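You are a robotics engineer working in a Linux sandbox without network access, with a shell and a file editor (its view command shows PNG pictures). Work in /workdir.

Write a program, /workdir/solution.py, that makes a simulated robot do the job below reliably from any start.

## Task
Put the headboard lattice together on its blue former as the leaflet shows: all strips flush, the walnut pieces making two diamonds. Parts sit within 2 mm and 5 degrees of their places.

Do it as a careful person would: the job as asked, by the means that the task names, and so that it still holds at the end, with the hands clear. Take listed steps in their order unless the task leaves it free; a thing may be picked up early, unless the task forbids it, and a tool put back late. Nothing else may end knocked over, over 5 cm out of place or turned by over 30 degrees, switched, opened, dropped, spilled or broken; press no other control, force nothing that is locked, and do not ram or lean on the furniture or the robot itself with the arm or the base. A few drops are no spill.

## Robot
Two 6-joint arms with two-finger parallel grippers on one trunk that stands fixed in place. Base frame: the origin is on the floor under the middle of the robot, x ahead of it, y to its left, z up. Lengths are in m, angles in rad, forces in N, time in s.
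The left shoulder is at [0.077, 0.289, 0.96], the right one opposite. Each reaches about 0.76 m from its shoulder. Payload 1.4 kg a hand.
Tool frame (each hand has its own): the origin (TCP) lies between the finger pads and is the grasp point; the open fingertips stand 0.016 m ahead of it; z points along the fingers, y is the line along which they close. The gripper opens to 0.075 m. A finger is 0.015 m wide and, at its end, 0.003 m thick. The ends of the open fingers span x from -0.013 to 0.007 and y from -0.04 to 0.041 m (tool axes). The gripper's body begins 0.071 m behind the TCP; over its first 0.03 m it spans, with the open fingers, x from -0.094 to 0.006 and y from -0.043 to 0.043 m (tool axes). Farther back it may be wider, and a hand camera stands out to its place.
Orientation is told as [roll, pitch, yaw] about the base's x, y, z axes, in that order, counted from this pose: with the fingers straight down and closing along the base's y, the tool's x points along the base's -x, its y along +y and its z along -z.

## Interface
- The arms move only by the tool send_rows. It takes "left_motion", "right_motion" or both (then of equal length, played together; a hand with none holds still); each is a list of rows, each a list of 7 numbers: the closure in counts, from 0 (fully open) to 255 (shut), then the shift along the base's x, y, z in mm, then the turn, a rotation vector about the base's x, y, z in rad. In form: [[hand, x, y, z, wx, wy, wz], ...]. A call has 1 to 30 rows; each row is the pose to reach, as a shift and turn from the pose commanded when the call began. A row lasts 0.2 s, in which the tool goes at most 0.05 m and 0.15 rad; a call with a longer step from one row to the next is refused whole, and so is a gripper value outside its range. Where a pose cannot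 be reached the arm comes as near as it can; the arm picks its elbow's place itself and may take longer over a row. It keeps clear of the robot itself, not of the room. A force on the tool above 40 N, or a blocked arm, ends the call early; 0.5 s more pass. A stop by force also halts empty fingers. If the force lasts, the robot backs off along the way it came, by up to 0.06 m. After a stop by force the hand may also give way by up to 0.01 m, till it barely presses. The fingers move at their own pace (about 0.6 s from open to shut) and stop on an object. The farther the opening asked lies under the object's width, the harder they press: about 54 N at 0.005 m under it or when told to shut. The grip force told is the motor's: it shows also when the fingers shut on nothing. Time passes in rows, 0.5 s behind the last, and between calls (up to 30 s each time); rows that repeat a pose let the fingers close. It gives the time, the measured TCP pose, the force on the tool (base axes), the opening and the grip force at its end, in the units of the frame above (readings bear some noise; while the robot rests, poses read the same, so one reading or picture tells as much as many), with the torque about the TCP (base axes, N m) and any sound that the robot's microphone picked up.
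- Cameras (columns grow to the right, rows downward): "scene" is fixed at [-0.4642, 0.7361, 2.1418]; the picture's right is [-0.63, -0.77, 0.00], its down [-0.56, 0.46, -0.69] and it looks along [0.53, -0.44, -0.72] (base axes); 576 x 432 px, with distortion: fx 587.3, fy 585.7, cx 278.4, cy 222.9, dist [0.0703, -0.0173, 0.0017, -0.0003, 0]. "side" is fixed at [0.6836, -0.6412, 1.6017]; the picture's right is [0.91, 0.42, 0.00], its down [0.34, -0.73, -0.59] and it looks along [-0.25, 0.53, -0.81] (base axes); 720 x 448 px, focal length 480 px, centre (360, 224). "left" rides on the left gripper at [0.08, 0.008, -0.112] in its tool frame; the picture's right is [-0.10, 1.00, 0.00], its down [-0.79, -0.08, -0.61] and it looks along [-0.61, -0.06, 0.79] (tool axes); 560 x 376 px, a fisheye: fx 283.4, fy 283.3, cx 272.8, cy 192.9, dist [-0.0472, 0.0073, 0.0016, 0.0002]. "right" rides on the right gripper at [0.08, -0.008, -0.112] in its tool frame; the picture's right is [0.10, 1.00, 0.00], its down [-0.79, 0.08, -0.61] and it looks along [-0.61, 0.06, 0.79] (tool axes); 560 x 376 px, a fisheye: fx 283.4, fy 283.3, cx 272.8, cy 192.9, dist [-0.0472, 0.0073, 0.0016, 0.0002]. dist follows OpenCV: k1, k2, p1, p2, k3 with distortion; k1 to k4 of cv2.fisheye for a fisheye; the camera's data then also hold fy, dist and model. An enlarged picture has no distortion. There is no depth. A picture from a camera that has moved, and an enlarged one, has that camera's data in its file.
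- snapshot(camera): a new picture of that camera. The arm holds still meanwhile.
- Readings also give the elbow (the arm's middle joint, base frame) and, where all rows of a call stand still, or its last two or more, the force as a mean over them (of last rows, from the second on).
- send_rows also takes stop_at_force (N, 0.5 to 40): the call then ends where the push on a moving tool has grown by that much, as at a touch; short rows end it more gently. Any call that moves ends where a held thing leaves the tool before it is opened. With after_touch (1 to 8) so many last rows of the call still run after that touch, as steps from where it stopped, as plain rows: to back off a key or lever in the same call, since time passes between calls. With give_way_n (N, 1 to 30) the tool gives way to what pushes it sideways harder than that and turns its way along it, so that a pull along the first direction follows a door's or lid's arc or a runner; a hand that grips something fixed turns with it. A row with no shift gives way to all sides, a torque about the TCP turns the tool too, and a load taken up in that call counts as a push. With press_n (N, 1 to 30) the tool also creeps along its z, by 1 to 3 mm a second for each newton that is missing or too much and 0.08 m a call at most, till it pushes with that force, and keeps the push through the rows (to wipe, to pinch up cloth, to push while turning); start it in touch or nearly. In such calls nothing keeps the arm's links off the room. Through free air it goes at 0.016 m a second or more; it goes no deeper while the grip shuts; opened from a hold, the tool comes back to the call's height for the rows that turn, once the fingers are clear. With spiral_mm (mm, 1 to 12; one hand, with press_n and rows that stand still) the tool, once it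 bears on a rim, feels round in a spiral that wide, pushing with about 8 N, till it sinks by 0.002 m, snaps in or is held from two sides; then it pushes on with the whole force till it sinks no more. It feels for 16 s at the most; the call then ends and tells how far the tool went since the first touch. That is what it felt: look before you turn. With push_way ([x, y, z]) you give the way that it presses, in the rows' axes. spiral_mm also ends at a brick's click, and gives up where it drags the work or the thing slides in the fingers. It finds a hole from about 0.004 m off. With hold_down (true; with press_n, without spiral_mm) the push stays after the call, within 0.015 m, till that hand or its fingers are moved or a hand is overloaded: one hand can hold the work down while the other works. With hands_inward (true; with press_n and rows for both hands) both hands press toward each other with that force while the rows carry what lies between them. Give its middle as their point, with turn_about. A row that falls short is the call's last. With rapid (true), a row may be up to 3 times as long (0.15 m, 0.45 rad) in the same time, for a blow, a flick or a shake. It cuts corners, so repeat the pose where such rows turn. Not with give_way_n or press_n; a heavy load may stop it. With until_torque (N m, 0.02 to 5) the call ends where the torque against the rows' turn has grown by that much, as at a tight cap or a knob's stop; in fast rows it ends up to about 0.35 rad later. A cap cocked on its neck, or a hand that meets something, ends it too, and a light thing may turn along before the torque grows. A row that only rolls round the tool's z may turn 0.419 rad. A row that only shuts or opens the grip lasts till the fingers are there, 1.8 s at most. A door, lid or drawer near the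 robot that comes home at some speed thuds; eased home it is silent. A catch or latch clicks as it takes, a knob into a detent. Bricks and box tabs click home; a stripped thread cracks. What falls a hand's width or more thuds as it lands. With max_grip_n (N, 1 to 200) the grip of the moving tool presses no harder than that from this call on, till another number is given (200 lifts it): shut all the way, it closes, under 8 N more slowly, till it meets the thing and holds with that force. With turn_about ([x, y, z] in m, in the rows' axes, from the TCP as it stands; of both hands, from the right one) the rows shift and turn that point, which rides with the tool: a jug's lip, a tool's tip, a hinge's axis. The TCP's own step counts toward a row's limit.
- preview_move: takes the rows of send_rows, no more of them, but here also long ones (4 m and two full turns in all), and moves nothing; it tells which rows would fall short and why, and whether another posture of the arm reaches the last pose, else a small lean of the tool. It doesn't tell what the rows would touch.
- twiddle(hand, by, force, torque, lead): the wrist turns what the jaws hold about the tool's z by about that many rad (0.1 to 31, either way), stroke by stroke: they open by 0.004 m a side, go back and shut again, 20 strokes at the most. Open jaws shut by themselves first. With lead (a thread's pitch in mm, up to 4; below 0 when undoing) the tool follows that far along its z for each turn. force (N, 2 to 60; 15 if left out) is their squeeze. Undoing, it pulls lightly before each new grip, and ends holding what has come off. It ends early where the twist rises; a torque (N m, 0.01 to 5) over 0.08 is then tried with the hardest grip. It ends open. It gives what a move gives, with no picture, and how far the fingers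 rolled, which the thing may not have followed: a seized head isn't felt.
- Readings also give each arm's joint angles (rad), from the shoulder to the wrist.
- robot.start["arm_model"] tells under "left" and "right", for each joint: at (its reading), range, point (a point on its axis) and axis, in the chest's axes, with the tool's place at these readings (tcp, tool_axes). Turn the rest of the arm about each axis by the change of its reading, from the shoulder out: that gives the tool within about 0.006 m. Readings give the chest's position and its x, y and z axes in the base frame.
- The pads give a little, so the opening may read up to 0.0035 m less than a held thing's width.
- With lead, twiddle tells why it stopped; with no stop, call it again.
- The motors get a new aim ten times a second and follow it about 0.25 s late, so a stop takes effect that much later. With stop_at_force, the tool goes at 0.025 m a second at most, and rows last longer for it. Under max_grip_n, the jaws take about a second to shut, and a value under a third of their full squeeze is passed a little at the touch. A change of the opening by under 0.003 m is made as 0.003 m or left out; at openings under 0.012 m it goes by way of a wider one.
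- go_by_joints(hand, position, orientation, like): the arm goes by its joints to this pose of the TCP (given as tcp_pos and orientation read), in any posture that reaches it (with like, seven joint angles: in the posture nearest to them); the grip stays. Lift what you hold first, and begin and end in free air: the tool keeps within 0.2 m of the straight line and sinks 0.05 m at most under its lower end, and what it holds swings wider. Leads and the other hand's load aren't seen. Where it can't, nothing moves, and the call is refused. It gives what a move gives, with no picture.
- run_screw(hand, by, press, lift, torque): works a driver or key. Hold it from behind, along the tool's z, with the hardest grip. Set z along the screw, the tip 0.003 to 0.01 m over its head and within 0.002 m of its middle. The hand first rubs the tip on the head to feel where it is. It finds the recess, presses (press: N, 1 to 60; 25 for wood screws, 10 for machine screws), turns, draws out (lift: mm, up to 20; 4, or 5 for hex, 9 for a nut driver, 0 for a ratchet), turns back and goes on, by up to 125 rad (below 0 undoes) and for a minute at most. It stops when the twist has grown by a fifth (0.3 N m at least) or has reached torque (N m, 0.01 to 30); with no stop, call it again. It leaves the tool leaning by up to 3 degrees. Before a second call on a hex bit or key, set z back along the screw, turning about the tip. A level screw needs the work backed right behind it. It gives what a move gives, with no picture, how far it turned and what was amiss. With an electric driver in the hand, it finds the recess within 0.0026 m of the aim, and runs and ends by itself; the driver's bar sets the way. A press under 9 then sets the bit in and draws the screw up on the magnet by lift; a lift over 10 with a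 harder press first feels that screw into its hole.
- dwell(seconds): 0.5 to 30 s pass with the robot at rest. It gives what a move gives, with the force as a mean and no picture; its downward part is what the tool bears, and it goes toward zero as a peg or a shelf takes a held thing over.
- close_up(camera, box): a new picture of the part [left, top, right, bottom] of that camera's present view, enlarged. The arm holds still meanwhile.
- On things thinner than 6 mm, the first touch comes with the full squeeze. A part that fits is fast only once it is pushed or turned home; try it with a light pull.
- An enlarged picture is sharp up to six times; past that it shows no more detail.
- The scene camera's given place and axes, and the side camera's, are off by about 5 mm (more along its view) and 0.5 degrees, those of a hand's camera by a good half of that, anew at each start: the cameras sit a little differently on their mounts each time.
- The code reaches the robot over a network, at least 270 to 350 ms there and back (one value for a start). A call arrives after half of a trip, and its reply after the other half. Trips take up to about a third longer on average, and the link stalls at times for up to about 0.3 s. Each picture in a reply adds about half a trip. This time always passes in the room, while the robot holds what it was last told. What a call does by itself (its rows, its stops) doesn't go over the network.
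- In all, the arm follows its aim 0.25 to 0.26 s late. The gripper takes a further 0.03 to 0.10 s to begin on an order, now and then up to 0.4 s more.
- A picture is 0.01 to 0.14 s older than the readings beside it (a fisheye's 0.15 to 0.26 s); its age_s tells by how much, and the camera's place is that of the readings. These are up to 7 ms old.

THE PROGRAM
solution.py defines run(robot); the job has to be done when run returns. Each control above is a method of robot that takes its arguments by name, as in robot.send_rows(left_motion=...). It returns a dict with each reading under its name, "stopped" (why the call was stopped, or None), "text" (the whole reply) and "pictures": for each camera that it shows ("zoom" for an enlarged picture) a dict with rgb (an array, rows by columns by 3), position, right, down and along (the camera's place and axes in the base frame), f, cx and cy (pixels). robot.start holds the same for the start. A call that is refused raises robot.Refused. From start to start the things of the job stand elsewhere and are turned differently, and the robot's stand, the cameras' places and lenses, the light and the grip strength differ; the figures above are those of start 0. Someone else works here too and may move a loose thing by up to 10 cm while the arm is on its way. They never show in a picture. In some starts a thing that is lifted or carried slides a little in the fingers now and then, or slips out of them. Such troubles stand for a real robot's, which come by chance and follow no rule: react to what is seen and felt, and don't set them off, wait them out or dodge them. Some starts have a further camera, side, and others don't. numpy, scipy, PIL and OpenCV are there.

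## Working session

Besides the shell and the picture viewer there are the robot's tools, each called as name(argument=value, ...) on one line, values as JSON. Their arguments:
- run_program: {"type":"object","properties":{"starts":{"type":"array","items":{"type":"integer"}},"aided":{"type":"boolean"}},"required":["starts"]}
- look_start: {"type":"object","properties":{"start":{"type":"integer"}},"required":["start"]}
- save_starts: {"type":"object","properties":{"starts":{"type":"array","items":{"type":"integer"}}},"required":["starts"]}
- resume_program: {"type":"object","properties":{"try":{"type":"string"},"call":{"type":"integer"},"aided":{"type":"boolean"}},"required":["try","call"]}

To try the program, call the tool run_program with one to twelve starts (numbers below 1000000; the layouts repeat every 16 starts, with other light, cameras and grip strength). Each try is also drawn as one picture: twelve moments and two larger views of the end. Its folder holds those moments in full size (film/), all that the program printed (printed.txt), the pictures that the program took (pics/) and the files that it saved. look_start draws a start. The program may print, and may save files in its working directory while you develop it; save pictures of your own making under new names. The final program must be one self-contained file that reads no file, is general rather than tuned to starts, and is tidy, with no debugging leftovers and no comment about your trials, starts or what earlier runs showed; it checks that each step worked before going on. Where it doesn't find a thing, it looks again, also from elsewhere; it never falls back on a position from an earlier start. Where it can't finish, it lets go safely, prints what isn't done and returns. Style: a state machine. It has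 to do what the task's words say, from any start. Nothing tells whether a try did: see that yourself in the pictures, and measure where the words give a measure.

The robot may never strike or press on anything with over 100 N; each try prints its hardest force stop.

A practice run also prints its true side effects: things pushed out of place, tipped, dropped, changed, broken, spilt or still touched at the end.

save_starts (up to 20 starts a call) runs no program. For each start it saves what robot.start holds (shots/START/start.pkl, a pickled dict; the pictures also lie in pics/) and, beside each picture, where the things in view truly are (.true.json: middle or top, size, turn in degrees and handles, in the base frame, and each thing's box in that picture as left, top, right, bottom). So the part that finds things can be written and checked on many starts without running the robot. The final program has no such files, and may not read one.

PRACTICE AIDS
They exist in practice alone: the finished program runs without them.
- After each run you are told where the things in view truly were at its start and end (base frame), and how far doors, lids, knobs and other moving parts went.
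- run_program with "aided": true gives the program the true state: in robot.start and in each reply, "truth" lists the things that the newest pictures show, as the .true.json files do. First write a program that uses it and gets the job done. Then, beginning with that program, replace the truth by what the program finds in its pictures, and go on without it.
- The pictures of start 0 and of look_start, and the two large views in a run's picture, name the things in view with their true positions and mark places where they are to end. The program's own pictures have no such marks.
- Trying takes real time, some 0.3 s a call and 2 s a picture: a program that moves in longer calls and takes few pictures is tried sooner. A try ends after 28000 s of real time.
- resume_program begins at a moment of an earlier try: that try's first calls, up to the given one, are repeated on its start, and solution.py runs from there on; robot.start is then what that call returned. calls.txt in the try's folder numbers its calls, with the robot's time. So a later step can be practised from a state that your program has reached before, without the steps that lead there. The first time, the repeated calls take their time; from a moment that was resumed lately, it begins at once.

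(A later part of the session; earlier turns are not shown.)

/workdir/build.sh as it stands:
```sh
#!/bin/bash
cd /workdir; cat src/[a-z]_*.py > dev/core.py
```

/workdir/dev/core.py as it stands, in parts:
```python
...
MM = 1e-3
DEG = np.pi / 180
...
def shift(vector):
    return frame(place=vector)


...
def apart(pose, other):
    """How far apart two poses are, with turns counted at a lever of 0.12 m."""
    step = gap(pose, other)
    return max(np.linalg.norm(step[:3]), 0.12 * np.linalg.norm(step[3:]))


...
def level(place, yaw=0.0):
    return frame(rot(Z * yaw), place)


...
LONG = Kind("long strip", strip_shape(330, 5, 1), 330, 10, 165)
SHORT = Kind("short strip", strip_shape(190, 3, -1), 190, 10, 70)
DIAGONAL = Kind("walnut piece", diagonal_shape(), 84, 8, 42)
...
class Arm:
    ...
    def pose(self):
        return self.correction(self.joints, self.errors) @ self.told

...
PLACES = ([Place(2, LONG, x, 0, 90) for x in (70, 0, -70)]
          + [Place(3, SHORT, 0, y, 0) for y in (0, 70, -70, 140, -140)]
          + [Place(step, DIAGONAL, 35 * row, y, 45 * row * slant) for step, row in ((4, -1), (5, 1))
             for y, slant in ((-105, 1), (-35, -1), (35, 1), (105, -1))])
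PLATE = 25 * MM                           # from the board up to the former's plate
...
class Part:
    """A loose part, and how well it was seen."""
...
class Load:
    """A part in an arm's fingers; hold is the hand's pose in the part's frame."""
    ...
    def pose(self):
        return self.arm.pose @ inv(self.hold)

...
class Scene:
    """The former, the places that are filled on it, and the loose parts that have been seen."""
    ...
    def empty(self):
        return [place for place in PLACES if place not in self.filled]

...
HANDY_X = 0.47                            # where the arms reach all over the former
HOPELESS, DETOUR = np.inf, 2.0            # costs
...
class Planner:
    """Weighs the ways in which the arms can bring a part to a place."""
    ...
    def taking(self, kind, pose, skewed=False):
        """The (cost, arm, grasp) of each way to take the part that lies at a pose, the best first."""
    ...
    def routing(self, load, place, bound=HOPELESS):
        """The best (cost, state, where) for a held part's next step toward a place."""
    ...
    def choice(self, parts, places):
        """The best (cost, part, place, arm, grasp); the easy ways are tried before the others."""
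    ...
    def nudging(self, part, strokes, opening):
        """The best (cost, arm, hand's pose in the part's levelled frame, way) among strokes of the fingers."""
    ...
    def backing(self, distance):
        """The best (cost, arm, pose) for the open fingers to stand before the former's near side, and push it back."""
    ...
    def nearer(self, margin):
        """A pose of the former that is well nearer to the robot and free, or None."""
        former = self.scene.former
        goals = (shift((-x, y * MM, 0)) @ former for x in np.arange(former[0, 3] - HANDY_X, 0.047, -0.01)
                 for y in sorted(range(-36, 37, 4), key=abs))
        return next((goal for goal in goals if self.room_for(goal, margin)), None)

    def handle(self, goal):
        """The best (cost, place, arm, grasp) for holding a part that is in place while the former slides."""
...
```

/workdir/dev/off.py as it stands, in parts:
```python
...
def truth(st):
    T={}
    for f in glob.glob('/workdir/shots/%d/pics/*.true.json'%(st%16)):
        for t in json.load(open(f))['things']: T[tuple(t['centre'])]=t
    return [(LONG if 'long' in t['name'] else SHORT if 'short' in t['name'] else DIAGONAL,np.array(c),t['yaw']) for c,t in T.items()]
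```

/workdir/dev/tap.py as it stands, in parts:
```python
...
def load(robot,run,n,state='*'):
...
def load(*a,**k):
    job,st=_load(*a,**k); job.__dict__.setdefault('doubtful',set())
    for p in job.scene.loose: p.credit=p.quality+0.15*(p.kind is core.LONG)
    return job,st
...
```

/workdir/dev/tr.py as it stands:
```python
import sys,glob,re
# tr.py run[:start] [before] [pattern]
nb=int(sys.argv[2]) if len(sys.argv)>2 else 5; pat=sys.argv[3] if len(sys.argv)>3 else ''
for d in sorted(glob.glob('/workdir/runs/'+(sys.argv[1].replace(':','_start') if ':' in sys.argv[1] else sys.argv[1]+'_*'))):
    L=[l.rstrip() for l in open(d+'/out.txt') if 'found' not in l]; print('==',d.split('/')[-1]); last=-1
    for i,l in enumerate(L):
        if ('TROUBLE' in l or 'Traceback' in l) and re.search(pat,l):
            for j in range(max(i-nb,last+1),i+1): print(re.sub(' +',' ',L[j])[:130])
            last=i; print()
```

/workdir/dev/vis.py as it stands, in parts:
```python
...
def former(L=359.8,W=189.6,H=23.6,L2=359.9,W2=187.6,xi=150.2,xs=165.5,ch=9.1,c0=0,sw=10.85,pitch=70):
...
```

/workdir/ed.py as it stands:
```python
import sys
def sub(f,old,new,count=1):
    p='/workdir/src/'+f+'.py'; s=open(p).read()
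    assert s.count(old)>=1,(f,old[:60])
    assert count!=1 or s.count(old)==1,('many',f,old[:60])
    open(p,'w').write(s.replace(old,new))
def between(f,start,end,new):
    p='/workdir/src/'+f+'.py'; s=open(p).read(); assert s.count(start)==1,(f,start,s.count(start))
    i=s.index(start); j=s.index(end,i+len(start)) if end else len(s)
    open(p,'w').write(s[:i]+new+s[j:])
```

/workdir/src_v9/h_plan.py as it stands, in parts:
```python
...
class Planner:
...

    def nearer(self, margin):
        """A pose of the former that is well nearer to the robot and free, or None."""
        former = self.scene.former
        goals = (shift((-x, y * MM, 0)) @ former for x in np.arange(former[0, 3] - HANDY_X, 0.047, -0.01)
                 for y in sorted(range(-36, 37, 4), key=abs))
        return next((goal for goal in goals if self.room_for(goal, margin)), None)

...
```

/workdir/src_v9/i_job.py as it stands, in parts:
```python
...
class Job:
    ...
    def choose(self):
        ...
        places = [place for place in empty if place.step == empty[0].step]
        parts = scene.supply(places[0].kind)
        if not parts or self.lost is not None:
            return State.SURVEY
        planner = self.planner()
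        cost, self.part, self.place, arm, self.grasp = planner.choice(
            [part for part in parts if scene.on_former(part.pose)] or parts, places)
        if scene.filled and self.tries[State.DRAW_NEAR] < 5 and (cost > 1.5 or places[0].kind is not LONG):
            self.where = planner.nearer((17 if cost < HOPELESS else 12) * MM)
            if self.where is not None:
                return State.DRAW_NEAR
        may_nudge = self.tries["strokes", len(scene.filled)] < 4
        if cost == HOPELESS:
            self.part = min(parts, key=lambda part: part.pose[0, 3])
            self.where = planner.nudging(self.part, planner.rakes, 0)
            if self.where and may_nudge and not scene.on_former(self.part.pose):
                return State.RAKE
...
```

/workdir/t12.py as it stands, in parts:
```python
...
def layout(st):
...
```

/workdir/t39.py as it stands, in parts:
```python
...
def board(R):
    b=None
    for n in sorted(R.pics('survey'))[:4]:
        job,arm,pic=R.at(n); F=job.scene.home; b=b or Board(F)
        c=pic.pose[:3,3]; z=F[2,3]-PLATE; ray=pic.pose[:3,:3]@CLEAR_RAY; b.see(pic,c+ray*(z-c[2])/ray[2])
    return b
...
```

View /workdir/v/a.png

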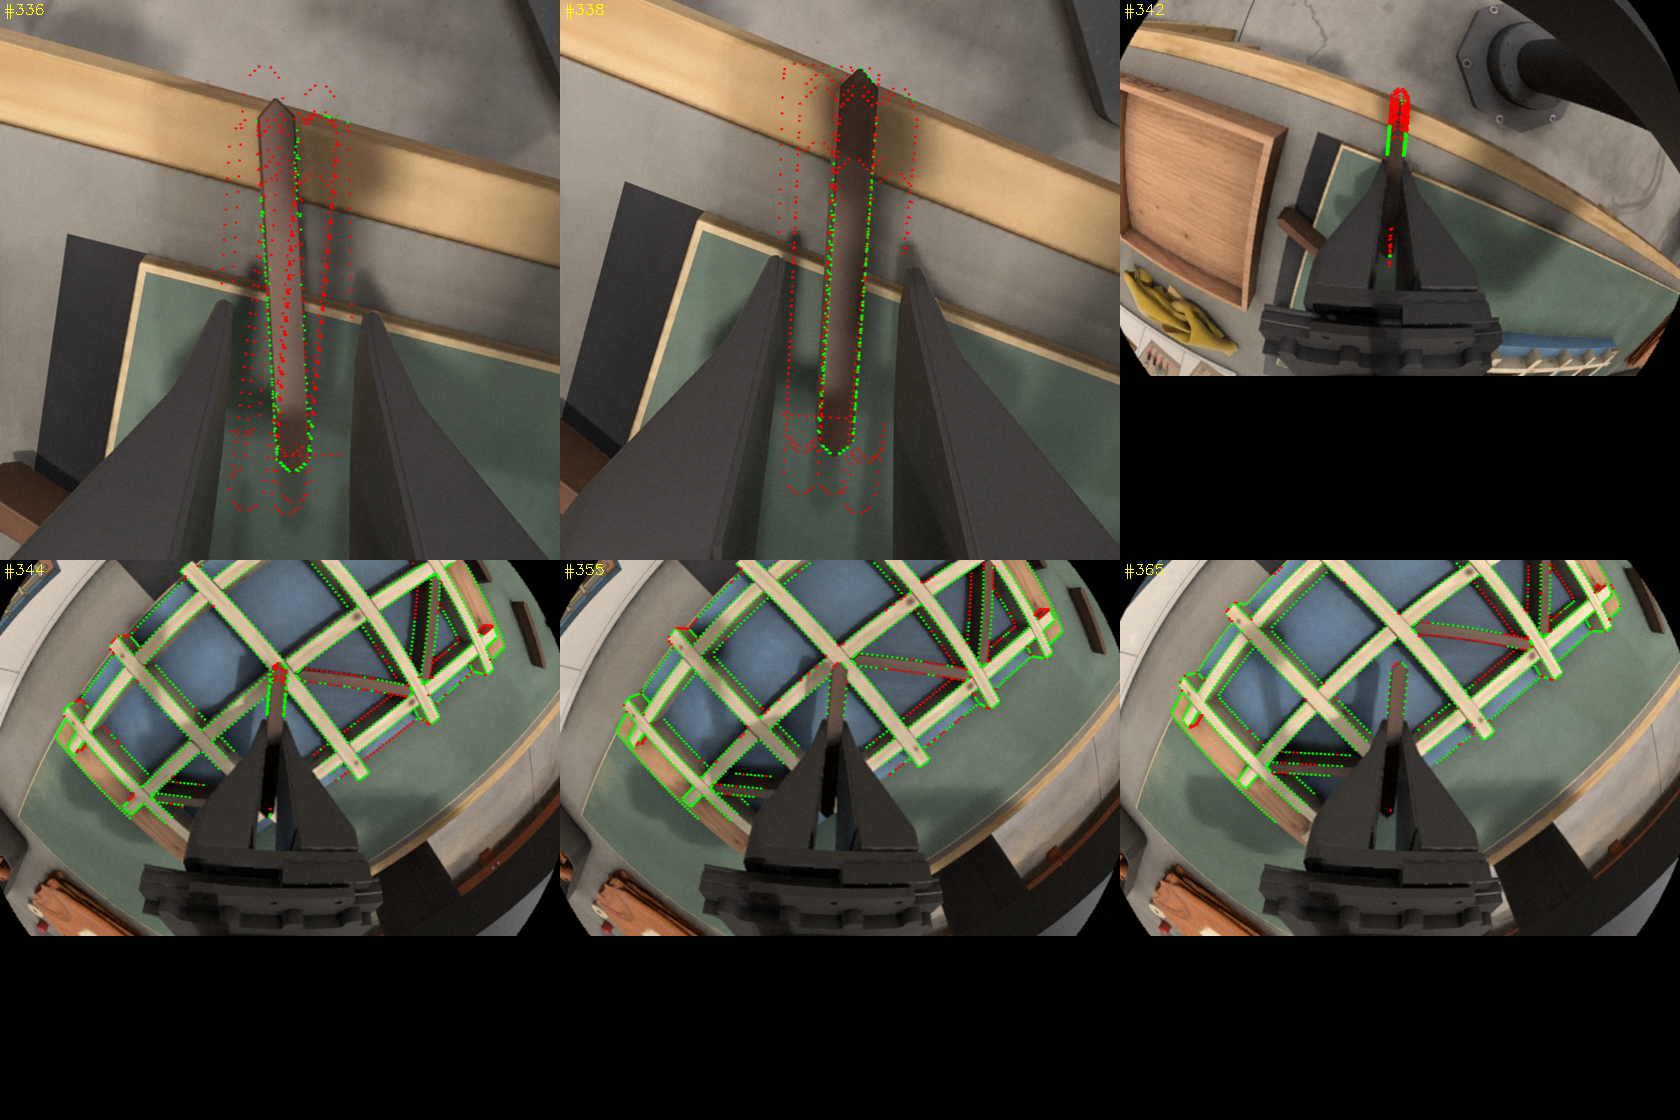

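```bash
cd /workdir && python dev/tr.py 051:82 12 'does not go in' | cut -c1-130; grep -A12 '^#279 RECOVER' runs/051_start82/out.txt | cut -c1-130;  python dev/tr.py 051:68 14 'does not go in' | cut -c1-130; grep -A10 '^#528 RECOVER' runs/051_start68/out.txt | cut -c1-130; cat t44.py
```

```text
== 051_start82
#251 place short strip at x 0, y -140 [-0. -0.] q 0.70 0.70
#251 CHOOSE 0.1s walnut piece [340 -314 744 y-32 up1.0] along 0 dir [ 0.1 0. -1. ]
#251 PICK right t624
#253 part q 0.75 2.5 0.1 -0.5 | -0.2 -2.3 -0.5
#255 part q 0.66 3.1 0.1 -3.8 | -0.4 -2.8 -0.2
#259 took w 7.3 -0.6 0.0 -0.9 | 0.0 -0.1 0.0
#261 SEAT right t641 walnut piece at x -35, y -105
#263 look x-15.4 A -0.3 45.2 B -1.7 46.0 r -0.2 q 0.24 0.54 dF [-0.5 0.7 -0.3] dH -0.5 -0.2 0.3 | 0.1 0.2 -0.3
#266 play x-10.9 A 0.3 16.7 B -1.9 16.3 r 0.0 f -0.1 -0.7 0.6
#267 play x -8.6 A -0.1 13.9 B -2.8 18.9 r -3.4 f -0.8 -0.5 0.9
#268 play x 20.9 A 7.9 14.8 B 4.1 15.4 r -2.5 f -2.1 -1.7 1.0
#269 play x 22.4 A 9.8 39.1 B 5.5 38.8 r -2.5 f -0.7 -0.9 -0.9
#269 TROUBLE in seat : the walnut piece does not go in

#269 RECOVER right t666
#271 SEAT right t668 walnut piece at x -35, y -105
#273 look x -7.0 A 0.4 46.3 B -0.2 45.7 r -0.2 q 0.25 0.49 dF [ 0.3 -1.7 -0.5] dH -1.0 0.0 -0.4 | -0.4 -0.1 0.3
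#276 play x-10.9 A -2.5 18.2 B -4.6 18.2 r -0.2 f -0.6 0.7 2.8
#277 play x-10.7 A -1.1 13.2 B -3.3 20.2 r -2.4 f 0.4 -0.9 0.7
#278 play x 19.9 A -5.6 14.4 B -6.8 16.7 r -3.2 f -1.4 1.2 1.1
#279 play x 22.3 A -8.8 35.6 B-10.4 36.2 r -3.3 f 0.1 0.5 -1.4
#279 TROUBLE in seat : the walnut piece does not go in

#279 RECOVER right t692
#281 SEAT right t693 walnut piece at x -35, y -105
#283  look  x-10.1 A -0.2  46.9 B -2.2  46.7 r  0.0  q 0.26 0.21 dF [ 0.   0.4 -0.3] dH 0.0 0.0 0.0 | 0.0 0.0 0.0
#286  play  x-11.1 A  0.5  15.1 B -1.6  15.2 r  0.0  f  0.1  0.3  0.3
#287  play  x-10.2 A  0.3  11.9 B -2.1  18.7 r -2.6  f -1.3  0.7  0.7
#288  play  x  3.2 A  0.2  11.0 B -1.7  16.9 r -2.3  f -5.4  1.9  0.5
#289  play  x  0.5 A -0.4   4.1 B -0.6   6.6 r -0.4  f -0.9  1.1 -0.2
#290  play  x -0.0 A -0.7   2.9 B -0.8   3.3 r -0.7  f -0.4  0.4  3.7
#292 CHECK right t726
#294  place walnut piece at x -35, y -105 [-0.8  0.2] q 0.85 0.84
#294 INSPECT right t728
#296  place long strip at x 70, y 0 [-0.   0.3] q 0.91 0.90
#296 INSPECT right t732
== 051_start68
#505 PICK left t1299
#507 part q 0.79 0.2 -3.6 2.2 | -2.0 12.2 -0.3
#509 part q 0.78 -2.6 0.7 -2.9 | -0.9 -4.8 -0.1
#513 took w 6.9 -1.2 0.0 -1.0 | 0.0 -0.5 0.0
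#515 SEAT left t1319 walnut piece at x 35, y 105
#517 look x-16.6 A 2.0 47.9 B -0.6 48.6 r 0.8 q 0.80 0.46 dF [-1.1 -0.2 -0.7] dH 0.6 -0.0 -3.2 | -0.4 -0.3 0.3
#521 play x -8.9 A 0.5 17.2 B -1.7 16.4 r 0.2 f 1.2 0.4 0.3
#522 play x -8.9 A 0.3 11.9 B -1.9 18.3 r -2.1 f -2.1 -0.6 1.6
#523 play x 2.7 A -0.5 10.4 B -2.7 17.5 r -2.8 f -4.2 -0.4 -0.4
#524 play x 1.8 A -0.1 7.0 B 0.2 8.8 r -0.4 f 2.2 1.1 0.4
#525 play x 1.2 A 0.2 6.0 B 0.1 6.0 r 0.2 f 3.3 0.8 1.4
#526 play x 1.2 A 0.6 5.9 B 0.4 5.8 r 0.8 f 0.1 0.1 2.8
#527 play x 0.7 A 1.7 4.5 B 1.3 4.6 r 0.8 f 0.6 0.5 2.1
#528 play x 0.7 A 2.7 36.2 B 2.2 36.5 r 0.8 f 2.2 0.4 -0.8
#528 TROUBLE in seat : the walnut piece does not go in

#528 RECOVER left t1368
#530 SEAT left t1369 walnut piece at x 35, y 105
#532  look  x-14.9 A  1.7  51.8 B  1.5  53.5 r -0.1  q 0.80 0.74 dF [-1.2 -1.6 -0.7] dH 0.2 -0.1 -0.4 | -0.1 0.3 0.3
#535  play  x -9.4 A -0.3  17.5 B -2.7  17.4 r  0.0  f -0.0  0.2  3.1
#536  play  x -9.0 A -0.1  13.9 B -2.4  20.4 r -2.9  f -2.1  0.1  3.1
#537  play  x  3.3 A  0.8  11.2 B -1.1  17.6 r -2.5  f -4.8  0.6  0.7
#538  play  x  1.6 A -1.0   5.4 B -1.0   7.8 r -0.5  f  3.2 -0.2  2.6
#539  play  x  1.4 A -0.5   4.9 B -0.5   5.1 r -0.0  f -2.5  0.5  5.1
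#540  play  x  0.9 A  0.7   3.4 B  0.9   3.4 r  0.7  f  3.3 -0.7  2.0
#542 CHECK left t1407
#544  place walnut piece at x 35, y 105 [0.1 1.2] q 0.86 0.86
import sys,glob,re,numpy as np
# walnut seatings: per attempt list of play lines
def attempts(pat):
    for d in sorted(glob.glob('/workdir/runs/'+pat)):
        L=[l.rstrip() for l in open(d+'/out.txt')]
        cur=None
        for l in L:
            m=re.match(r'#(\d+) SEAT (\w+) t\d+ walnut piece at (.*)',l)
            if m: cur=dict(run=d.split('/')[-1],n=int(m[1]),arm=m[2],place=m[3],P=[],F=[]); continue
            if cur is None: continue
            m=re.match(r'#(\d+) +play +x *(\S+) A *(\S+) +(\S+) B *(\S+) +(\S+) r *(\S+) +f +(\S+) +(\S+) +(\S+)',l)
            if m: cur['P'].append([float(v) for v in m.groups()[1:7]]); cur['F'].append([float(v) for v in m.groups()[7:]])
            elif 'TROUBLE' in l or ' CHECK' in l:
                cur['ok']='TROUBLE' not in l; cur['P']=np.array(cur['P']); cur['F']=np.array(cur['F']); yield cur; cur=None
if __name__=='__main__':
    for a in attempts(sys.argv[1]):
        P=a['P']
        if len(P)<4: print(a['run'],a['n'],'short'); continue
        fin=P[-1]
        print(a['run'][-2:],'%3d'%a['n'],a['arm'][0],'%-14s'%a['place'],'ok ' if a['ok'] else 'BAD',len(P),' cor x%5.1f ya%5.1f yb%5.1f za%5.1f zb%5.1f'%tuple(P[2][[0,1,3,2,4]]),' sw x%5.1f ya%5.1f yb%5.1f za%5.1f zb%5.1f'%tuple(P[3][[0,1,3,2,4]]),' fin x%5.1f ya%5.1f yb%5.1f z%5.1f'%(fin[0],fin[1],fin[3],(fin[2]+fin[4])/2))
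```

```bash
cd /workdir && cat t13.py; cat dev/off.py; python - <<'EOF'
import json,glob
rows={}
for f in sorted(glob.glob('/workdir/shots/*/')):
    s=int(f.split('/')[-2])
    for j in glob.glob(f+'**/*scene*.true.json',recursive=True)[:1]:
        T=json.load(open(j))
        T=T if isinstance(T,list) else T.get('things',T)
        L=[t for t in T if 'long' in t.get('name','')]
        rows.setdefault(s%16,(s,[ (round(t['middle'][0],3),round(t['middle'][1],3)) for t in L]))
for k in sorted(rows): print(k,rows[k])
EOF
```

```text
import sys,time; sys.path.insert(0,'dev')
from t12 import layout
from core import *
for st in map(int,sys.argv[1:]):
    arms,F,loose=layout(st); sc=Scene(F); sc.board.pose=F@shift((-.0625,.0175,-PLATE)); sc.board.half=np.array([.1685,.3805])
    for k,p in loose: sc.loose.append(Part(k,p))
    out=[]; t0=time.time()
    while sc.empty():
        e=sc.empty(); places=[p for p in e if p.step==e[0].step]; parts=[p for p in sc.loose if p.kind is e[0].kind]
        pl=Planner(arms,sc,[]); cost,part,place,arm,g=pl.choice(parts,places)
        goal=pl.nearer(.017 if cost<np.inf else .012) if sc.filled and (e[0].kind is not LONG or cost>1.5) else None
        if goal is not None:
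            h=pl.handle(goal); out.append('pull%.2f,%.2f(%.1f)'%(*goal[:2,3],h[0])); sc.former=goal; continue
        if cost==np.inf: n=pl.nudging(parts[0],pl.rakes); out.append('FAIL %s %s'%([p.pose[:3,3] for p in parts],n and (n[0],n[1].side,(parts[0].pose@n[2])[:3,2:].T.round(2)))); break
        s=pl.routing(Load(arm,part.kind,g.hold,g.width),place)[1].name[0]
        out.append('%s%s%s%.1f'%(arm.side[0],'' if s=='S' else s,'/' if not np.allclose(g.hold,g.approach) else '',cost)); sc.loose.remove(part); sc.filled.append(place)
    if apart(sc.former,sc.home)>.03:
        c,a,h=Planner(arms,sc,[]).backing(sc.home[0,3]-sc.former[0,3]+.02); out.append('back(%.1f %s %s)'%(c,a and a.side,h[:3,2].round(1)))
    print(st,'%.2f,%.2f'%tuple(F[:2,3]),'%.0fs'%(time.time()-t0),*out,flush=True)
"""offline: rebuild job + picture of a call"""
import sys,os,glob,json,pickle; sys.path.insert(0,'/workdir/dev'); os.environ['OMP_NUM_THREADS']='1'
os.makedirs('/tmp/off',exist_ok=True); os.chdir('/tmp/off')
import tap,core,cv2,numpy as np
from core import *
from tap import P3,six
from show import stream,rundir,picfiles
tap.OUT=sys.stdout if os.environ.get('V') else open('/dev/null','w')
class Run:
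    def __init__(s,r):
        s.d=rundir(r); s.calls={c[2]['n']:c for c in stream(s.d+'/calls.pkl')}; s.pf=picfiles(s.d)
        s.states=sorted((int(os.path.basename(f).split('_')[0]),os.path.getmtime(f),os.path.basename(f)[:-4].split('_',1)[1]) for f in glob.glob(s.d+'/st/*'))
        s.start=int(s.d.split('start')[-1])
    def state(s,n): return [t for t in s.states if t[0]<n][-1]
    def at(s,n):
        m,_,name=s.state(n); job,_=tap.load(s,os.path.basename(s.d),m,name); tap.N[0]=n
        for k in range(m+1,n+1):
            if s.calls[k][0]=='send_rows':
                job.left.readings.update(s.calls[k][2]); getattr(job,list(s.calls[k][1])[0][:-7]).take_readings()
        name,kw,r=s.calls[n]; arm=getattr(job,kw['camera']); data=dict(list(r['pictures'].values())[0]); data['rgb']=cv2.imread(s.pf[n])[...,::-1].copy()
        s.snapshot=lambda **k:dict(pictures={kw['camera']:data})
        return job,arm,arm.look()
    def pics(s,state): return [n for n in s.pf if s.state(n)[2]==state]
def truth(st):
    T={}
    for f in glob.glob('/workdir/shots/%d/pics/*.true.json'%(st%16)):
        for t in json.load(open(f))['things']: T[tuple(t['centre'])]=t
    return [(LONG if 'long' in t['name'] else SHORT if 'short' in t['name'] else DIAGONAL,np.array(c),t['yaw']) for c,t in T.items()]Traceback (most recent call last):
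  File "<stdin>", line 9, in <module>
KeyError: 'middle'
```

```bash
cd /workdir && cat t12.py | head -40; python - <<'EOF'
import sys; sys.path.insert(0,'/workdir/dev')
from off import *
for s in range(16):
    T=truth(s)
    L=np.array([c for k,c,y in T if k is LONG]); S=np.array([c for k,c,y in T if k is SHORT]); D=np.array([c for k,c,y in T if k is DIAGONAL])
    print(s,len(L),len(S),len(D),'long',L[:,:2].round(2).tolist(),'short x %.2f..%.2f y %.2f..%.2f'%(S[:,0].min(),S[:,0].max(),S[:,1].min(),S[:,1].max()),'diag x %.2f..%.2f y %.2f..%.2f zmin %.3f'%(D[:,0].min(),D[:,0].max(),D[:,1].min(),D[:,1].max(),D[:,2].min()))
EOF
```

```text
import sys,time,json,glob; sys.path.insert(0,'dev')
from core import *
import pickle
np.set_printoptions(precision=2,suppress=True,linewidth=200)
def layout(st):
    s=pickle.load(open('shots/%d/start.pkl'%st,'rb')); T={}
    for f in glob.glob('shots/%d/**/*.true.json'%st,recursive=True):
        j=json.load(open(f))
        for t in (j if isinstance(j,list) else j.get('things',j.get('truth'))):
            T[tuple(t['centre'])]=t
    loose=[]
    for m,t in T.items():
        kind=LONG if 'long' in t['name'] else SHORT if 'short' in t['name'] else DIAGONAL
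        yaw=t['yaw']*DEG+(np.pi/2 if kind is SHORT else 0)
        P=level(m,yaw)
        if kind is DIAGONAL and m[2] in (0.734,0.743): P=P@frame(rot(X*np.pi/2))
        loose.append((kind,P))
    L=max([p for k,p in loose if k is LONG],key=lambda p:p[0,3])
    return [Arm(None,dict(s),sd) for sd in('left','right')],level((L[0,3]+0.128,L[1,3],0.763)),loose
if __name__=='__main__':
    arms,F,loose=layout(0)
    for kind in (LONG,SHORT,DIAGONAL):
      print(kind.name)
      for xc in (0.42,0.44,0.46,0.48,0.51,0.56):
        out=[]
        for y0 in (-0.15,-0.05,0.05):
            F=level((xc,y0,0.763)); fixed=[(FORMER,F)]+[(k.shape,F@p) for k in (LONG,SHORT,DIAGONAL)[:(LONG,SHORT,DIAGONAL).index(kind)] for p in PLACES[k]]
            pl=Planner(arms,kind,F,fixed,[]); o=''
            for place in PLACES[kind]:
                c=[min(g.cost+pl.setting(a,g.hold,g.width,place)[0] for g in grasps(kind,0,0.013 if kind is DIAGONAL else .0095) if g.hold[0,2]>=-1e-6 or kind is LONG) for a in arms]
                o+=' %s%.1f'%('LR'[int(np.argmin(c))],min(c))+('*' if max(c)<1.5 else ' ')
            out.append(o)
        print(xc,'|'.join(out))
0 3 5 8 long [[0.35, 0.0], [0.39, 0.0], [0.43, 0.0]] short x 0.48..0.57 y 0.22..0.38 diag x 0.34..0.66 y -0.35..-0.23 zmin 0.749
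1 3 5 8 long [[0.4, 0.0], [0.44, 0.0], [0.48, 0.0]] short x 0.55..0.55 y 0.22..0.38 diag x 0.38..0.69 y -0.37..-0.20 zmin 0.734
2 3 5 8 long [[0.24, -0.06], [0.29, -0.1], [0.33, -0.1]] short x 0.40..0.40 y 0.12..0.28 diag x 0.23..0.55 y -0.48..-0.31 zmin 0.734
3 3 5 8 long [[0.3, -0.05], [0.34, -0.05], [0.38, -0.05]] short x 0.36..0.49 y 0.17..0.33 diag x 0.28..0.61 y -0.40..-0.27 zmin 0.749
4 3 5 8 long [[0.4, -0.1], [0.44, -0.1], [0.48, -0.1]] short x 0.51..0.55 y 0.11..0.28 diag x 0.38..0.70 y -0.46..-0.32 zmin 0.749
5 3 5 8 long [[0.3, -0.15], [0.34, -0.15], [0.38, -0.15]] short x 0.45..0.47 y 0.07..0.23 diag x 0.27..0.57 y -0.54..-0.37 zmin 0.740
6 3 5 8 long [[0.35, 0.05], [0.39, 0.05], [0.43, 0.05]] short x 0.50..0.50 y 0.27..0.43 diag x 0.35..0.65 y -0.32..-0.17 zmin 0.740
7 3 5 8 long [[0.3, 0.0], [0.34, 0.0], [0.38, 0.0]] short x 0.45..0.48 y 0.22..0.38 diag x 0.31..0.60 y -0.39..-0.21 zmin 0.740
8 3 5 8 long [[0.35, 0.0], [0.39, 0.0], [0.43, 0.0]] short x 0.44..0.53 y 0.21..0.38 diag x 0.35..0.64 y -0.39..-0.23 zmin 0.734
9 3 5 8 long [[0.35, -0.1], [0.39, -0.1], [0.43, -0.1]] short x 0.45..0.53 y 0.11..0.28 diag x 0.34..0.74 y -0.48..-0.31 zmin 0.734
10 3 5 8 long [[0.25, -0.05], [0.29, -0.05], [0.33, -0.05]] short x 0.33..0.40 y 0.17..0.33 diag x 0.24..0.51 y -0.42..-0.25 zmin 0.740
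11 3 5 8 long [[0.4, -0.22], [0.44, -0.05], [0.48, -0.05]] short x 0.55..0.55 y 0.17..0.33 diag x 0.49..0.65 y -0.43..-0.27 zmin 0.739
12 3 5 8 long [[0.4, 0.05], [0.44, 0.05], [0.48, 0.05]] short x 0.55..0.55 y 0.27..0.43 diag x 0.43..0.70 y -0.29..-0.14 zmin 0.749
13 3 5 8 long [[0.36, -0.31], [0.39, -0.1], [0.43, -0.1]] short x 0.50..0.53 y 0.12..0.28 diag x 0.43..0.66 y -0.47..-0.32 zmin 0.734
14 3 5 8 long [[0.35, -0.1], [0.39, -0.1], [0.43, -0.1]] short x 0.50..0.50 y 0.12..0.28 diag x 0.35..0.63 y -0.48..-0.33 zmin 0.740
15 3 5 8 long [[0.3, -0.1], [0.34, -0.1], [0.38, -0.1]] short x 0.45..0.56 y 0.12..0.28 diag x 0.30..0.61 y -0.48..-0.32 zmin 0.740
```

```bash
cd /workdir && cat > t50.py <<'EOF'
import sys,time,os; os.environ['OMP_NUM_THREADS']='1'; sys.path.insert(0,'dev')
from t12 import layout
from core import *
def plan(st,xc,yc):
    arms,F,loose=layout(st); D=shift((xc-F[0,3],yc-F[1,3],0)); F=D@F; loose=[(k,D@p) for k,p in loose]
    sc=Scene(F); sc.board.pose=F@shift((-.0625,.0175,-PLATE)); sc.board.half=np.array([.1685,.3805])
    for k,p in loose: sc.loose.append(Part(k,p))
    out=[]; t0=time.time(); rakes=0
    while sc.empty():
        e=sc.empty(); places=[p for p in e if p.step==e[0].step]; parts=[p for p in sc.loose if p.kind is e[0].kind]
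        pl=Planner(arms,sc,[]); cost,part,place,arm,g=pl.choice(parts,places)
        goal=pl.nearer(.017 if cost<np.inf else .012) if sc.filled and (e[0].kind is not LONG or cost>1.5) else None
        if goal is not None:
            h=pl.handle(goal); out.append('pull%.2f(%.1f)'%(goal[0,3],h[0])); sc.former=goal; continue
        if cost==np.inf:
            part=min(parts,key=lambda p:p.pose[0,3]); n=pl.nudging(part,pl.rakes,0)
            if n and rakes<4: rakes+=1; out.append('rake'); part.pose=shift(n[3]*0.6)@part.pose; continue
            out.append('FAIL %s %s'%(part.kind.name,part.pose[:2,3])); break
        s=pl.routing(Load(arm,part.kind,g.hold,g.width),place)[1].name[0]; rakes=0
        if cost>4.5 or part.kind is LONG: out.append('%s%s%s%.1f'%(arm.side[0],'' if s=='S' else s,'/' if not np.allclose(g.hold,g.approach) else '',cost))
        sc.loose.remove(part); sc.filled.append(place)
    if apart(sc.former,sc.home)>.03:
        c,a,h=Planner(arms,sc,[]).backing(sc.home[0,3]-sc.former[0,3]+.02); out.append('back(%.1f)'%c)
    print(st,'%.2f,%.2f'%tuple(F[:2,3]),'%.0fs'%(time.time()-t0),*out,flush=True)
for a in sys.argv[1:]:
    st,x,y=a.split(','); plan(int(st),float(x),float(y))
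EOF
(python t50.py 0,.61,-.15 3,.61,-.15 5,.61,-.15 7,.61,-.15 9,.61,-.15 14,.61,-.15 0,.46,.05 2,.46,.05 5,.46,.05 13,.46,.05 0,.46,-.15 9,.46,-.15 > /tmp/a.txt 2>&1 &
python t50.py 0,.66,0 3,.66,-.1 7,.66,-.05 0,.41,0 3,.41,-.1 7,.41,-.05 0,.56,.1 3,.61,.1 7,.46,.1 0,.56,-.2 3,.51,-.2 7,.46,-.2 > /tmp/b.txt 2>&1; wait); cat /tmp/a.txt /tmp/b.txt
```

```text
0 0.61,-0.15 8s r0.4 r0.2 rL2.9 pull0.47(0.1) back(0.0)
3 0.61,-0.15 7s r0.4 r0.2 pull0.53(0.4) r0.2 pull0.47(0.4) back(0.0)
5 0.61,-0.15 9s r0.4 r0.2 pull0.53(0.4) r0.2 pull0.47(0.4) back(0.0)
7 0.61,-0.15 4s r0.4 r0.2 pull0.53(0.4) r0.2 pull0.47(0.4) back(0.0)
9 0.61,-0.15 10s r0.4 r0.2 pull0.54(0.4) r0.4 pull0.47(0.1) rH5.3 FAIL walnut piece [ 0.79 -0.45] back(0.0)
14 0.61,-0.15 8s r0.4 r0.2 pull0.53(0.4) r0.2 pull0.47(0.4) back(0.0)
0 0.46,0.05 13s l0.1 l0.0 l0.1
2 0.46,0.05 23s l0.1 l0.0 l0.1 rH5.0
5 0.46,0.05 18s l0.1 l0.0 l0.1
13 0.46,0.05 18s l0.1 l0.0 l0.3 rH5.2 rH6.8
0 0.46,-0.15 2s r0.1 r0.0 r0.1
9 0.46,-0.15 7s r0.1 r0.0 r0.1 rH5.2
0 0.66,0.00 7s l0.7 rake rake rake rake FAIL long strip [0.27 0.06]
3 0.66,-0.10 11s r0.6 r0.7 pull0.58(0.5) r1.1 pull0.47(0.4) back(0.0)
7 0.66,-0.05 7s r0.7 r2.1 pull0.58(0.6) r1.0 pull0.47(0.4) rL/5.3 back(0.0)
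0 0.41,0.00 14s l0.2 l0.3 rL2.3
3 0.41,-0.10 8s r0.3 r0.1 r0.1
7 0.41,-0.05 14s r0.2 r0.3 rL2.1
0 0.56,0.10 12s l0.3 l0.1 l0.1 pull0.47(0.1) back(0.0)
3 0.61,0.10 17s l0.5 l0.3 pull0.53(0.4) l0.2 pull0.47(0.4) back(0.0)
7 0.46,0.10 13s l0.1 l0.0 l0.1
0 0.56,-0.20 7s r0.3 r0.2 rL2.2 pull0.47(0.1) back(0.0)
3 0.51,-0.20 2s r0.1 r0.0 r0.0
7 0.46,-0.20 3s r0.0 r0.0 r0.1
```

```bash
cd /workdir && cat > e2.py <<'EOF'
from ed import *
sub('h_plan','''    def nearer(self, margin):
        """A pose of the former that is well nearer to the robot and free, or None."""
        former = self.scene.former
        goals = (shift((-x, y * MM, 0)) @ former for x in np.arange(former[0, 3] - HANDY_X, 0.047, -0.01)
                 for y in sorted(range(-36, 37, 4), key=abs))
''','''    def nearer(self, needs_must):
        """A pose of the former that is nearer to the robot and free, or None; if needs must, less will do."""
        former, (least, margin) = self.scene.former, (27 * MM, 12 * MM) if needs_must else (47 * MM, 17 * MM)
        goals = (shift((-x, y * MM, 0)) @ former for x in np.arange(former[0, 3] - HANDY_X, least, -0.01)
                 for y in sorted(range(-36, 37, 4), key=abs))
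''')
sub('i_job','planner.nearer((17 if cost < HOPELESS else 12) * MM)','planner.nearer(cost == HOPELESS)')
EOF
PYTHONPATH=. python e2.py && ./build.sh && sed -i 's/pl.nearer(.017 if cost<np.inf else .012)/pl.nearer(cost==np.inf)/' t50.py t13.py && (python t50.py 0,.66,0 1,.66,0 6,.66,.05 7,.66,0 3,.66,0.05 > /tmp/a.txt 2>&1 & python t50.py 3,.66,-.05 5,.66,-.15 10,.66,0 15,.66,0.05 8,.66,-0.05 > /tmp/b.txt 2>&1; wait); cat /tmp/a.txt /tmp/b.txt
```

```text
0 0.66,0.00 14s l0.7 pull0.62(0.6) l0.8 pull0.58(0.5) l3.1 pull0.47(0.4) rL/5.0 back(0.0)
1 0.66,0.00 27s l0.7 pull0.62(0.6) l1.0 pull0.58(0.5) rake pull0.53(0.4) r0.3 pull0.47(0.4) rH6.3 rL/4.6 back(0.0)
6 0.66,0.05 11s l0.7 l2.1 pull0.58(0.6) l1.0 pull0.47(0.4) FAIL walnut piece [ 0.75 -0.25] back(0.0)
7 0.66,0.00 7s l0.7 pull0.62(0.6) l1.0 pull0.58(0.5) rake pull0.53(0.4) r0.3 pull0.47(0.4) r/4.6 FAIL walnut piece [ 0.74 -0.25] back(0.0)
3 0.66,0.05 15s l0.7 l2.0 pull0.58(0.6) l1.0 pull0.47(0.4) rL/5.1 back(0.0)
3 0.66,-0.05 8s r0.7 r2.0 pull0.58(0.6) r1.0 pull0.47(0.4) back(0.0)
5 0.66,-0.15 4s r0.5 r0.3 pull0.58(0.5) r1.7 pull0.47(0.4) back(0.0)
10 0.66,0.00 12s l0.7 pull0.62(0.6) l1.0 pull0.58(0.5) rake pull0.53(0.4) r0.4 pull0.47(0.4) back(0.0)
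15 0.66,0.05 20s l0.7 l2.0 pull0.58(0.6) l1.0 pull0.47(0.4) back(0.0)
8 0.66,-0.05 25s r0.7 r2.0 pull0.58(0.6) r1.0 pull0.47(0.4) rH5.1 back(0.0)
```

```bash
cd /workdir && cat > t51.py <<'EOF'
import sys,time,os; os.environ['OMP_NUM_THREADS']='1'; sys.path.insert(0,'dev')
from t12 import layout
from core import *
arms,F,loose=layout(int(sys.argv[1]))
for y in (-0.15,-0.25,-0.35,-0.45,-0.52):
    row=[]
    for x in (0.68,0.70,0.72,0.74,0.76,0.78):
        o=''
        for yaw in (0,45,90,135):
            H=level((0.61,y+0.3,0.763)); sc=Scene(H); sc.board.pose=H@shift((-.0625,.0175,-PLATE)); sc.board.half=np.array([.1685,.3805]); sc.former=level((0.47,y+0.3,0.763))
            sc.filled=list(PLACES[:8]); part=Part(DIAGONAL,level((x,y,0.748 if x<0.716 else 0.739),yaw*DEG)); sc.loose=[part]
            pl=Planner(arms,sc,[])
            o+='P' if pl.taking(DIAGONAL,part.pose) else 's' if pl.taking(DIAGONAL,part.pose,True) else 'r' if pl.nudging(part,pl.rakes,0) else '-'
        row.append(o)
    print(y,*row,flush=True)
EOF
(python t51.py 0 > /tmp/a.txt 2>&1 & python t51.py 9 > /tmp/b.txt 2>&1; wait); cat /tmp/a.txt /tmp/b.txt; python - <<'EOF'
import sys; sys.path.insert(0,'/workdir/dev')
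from off import *
out=[]
for s in range(16):
    T=truth(s); L=max([c for k,c,y in T if k is LONG],key=lambda c:c[0])
    for k,c,y in T:
        if k is DIAGONAL: out.append((round(float(np.hypot(c[0]-.077,c[1]+.289)),3),s,c[:2].round(3).tolist(),round(float(c[0]-L[0]-.128),3),y))
print(*sorted(out)[-8:],sep='\n'); print(sorted(o[3] for o in out)[-12:])
EOF
```

```text
-0.15 PPss PPss Psss ss-s -s-- ----
-0.25 PPss PPss Psss Ps-s -s-s -s--
-0.35 PssP PssP Psss Ps-s -s-s -s--
-0.45 PssP PssP Psss ss-s -s-- ----
-0.52 PssP ssss ssss ss-- ---- ----
-0.15 PPss PPss Psss ss-s -s-- ----
-0.25 PPss PPss Psss Ps-s -s-s -s--
-0.35 PssP PssP Psss Ps-s -s-s -s--
-0.45 PssP PssP Psss ss-s -s-- ----
-0.52 Psss ssss ssss ss-- ---- ----
(0.591, 11, [0.651, -0.43], 0.041, -146.0)
(0.608, 13, [0.66, -0.46], 0.1, 81.0)
(0.615, 1, [0.689, -0.225], 0.079, 171.0)
(0.618, 1, [0.695, -0.296], 0.085, 6.0)
(0.62, 4, [0.695, -0.341], 0.085, 110.0)
(0.634, 12, [0.703, -0.189], 0.093, 45.0)
(0.641, 4, [0.698, -0.448], 0.088, 93.0)
(0.67, 9, [0.737, -0.402], 0.177, -40.0)
[0.086, 0.087, 0.088, 0.093, 0.093, 0.093, 0.094, 0.097, 0.099, 0.099, 0.1, 0.177]
```

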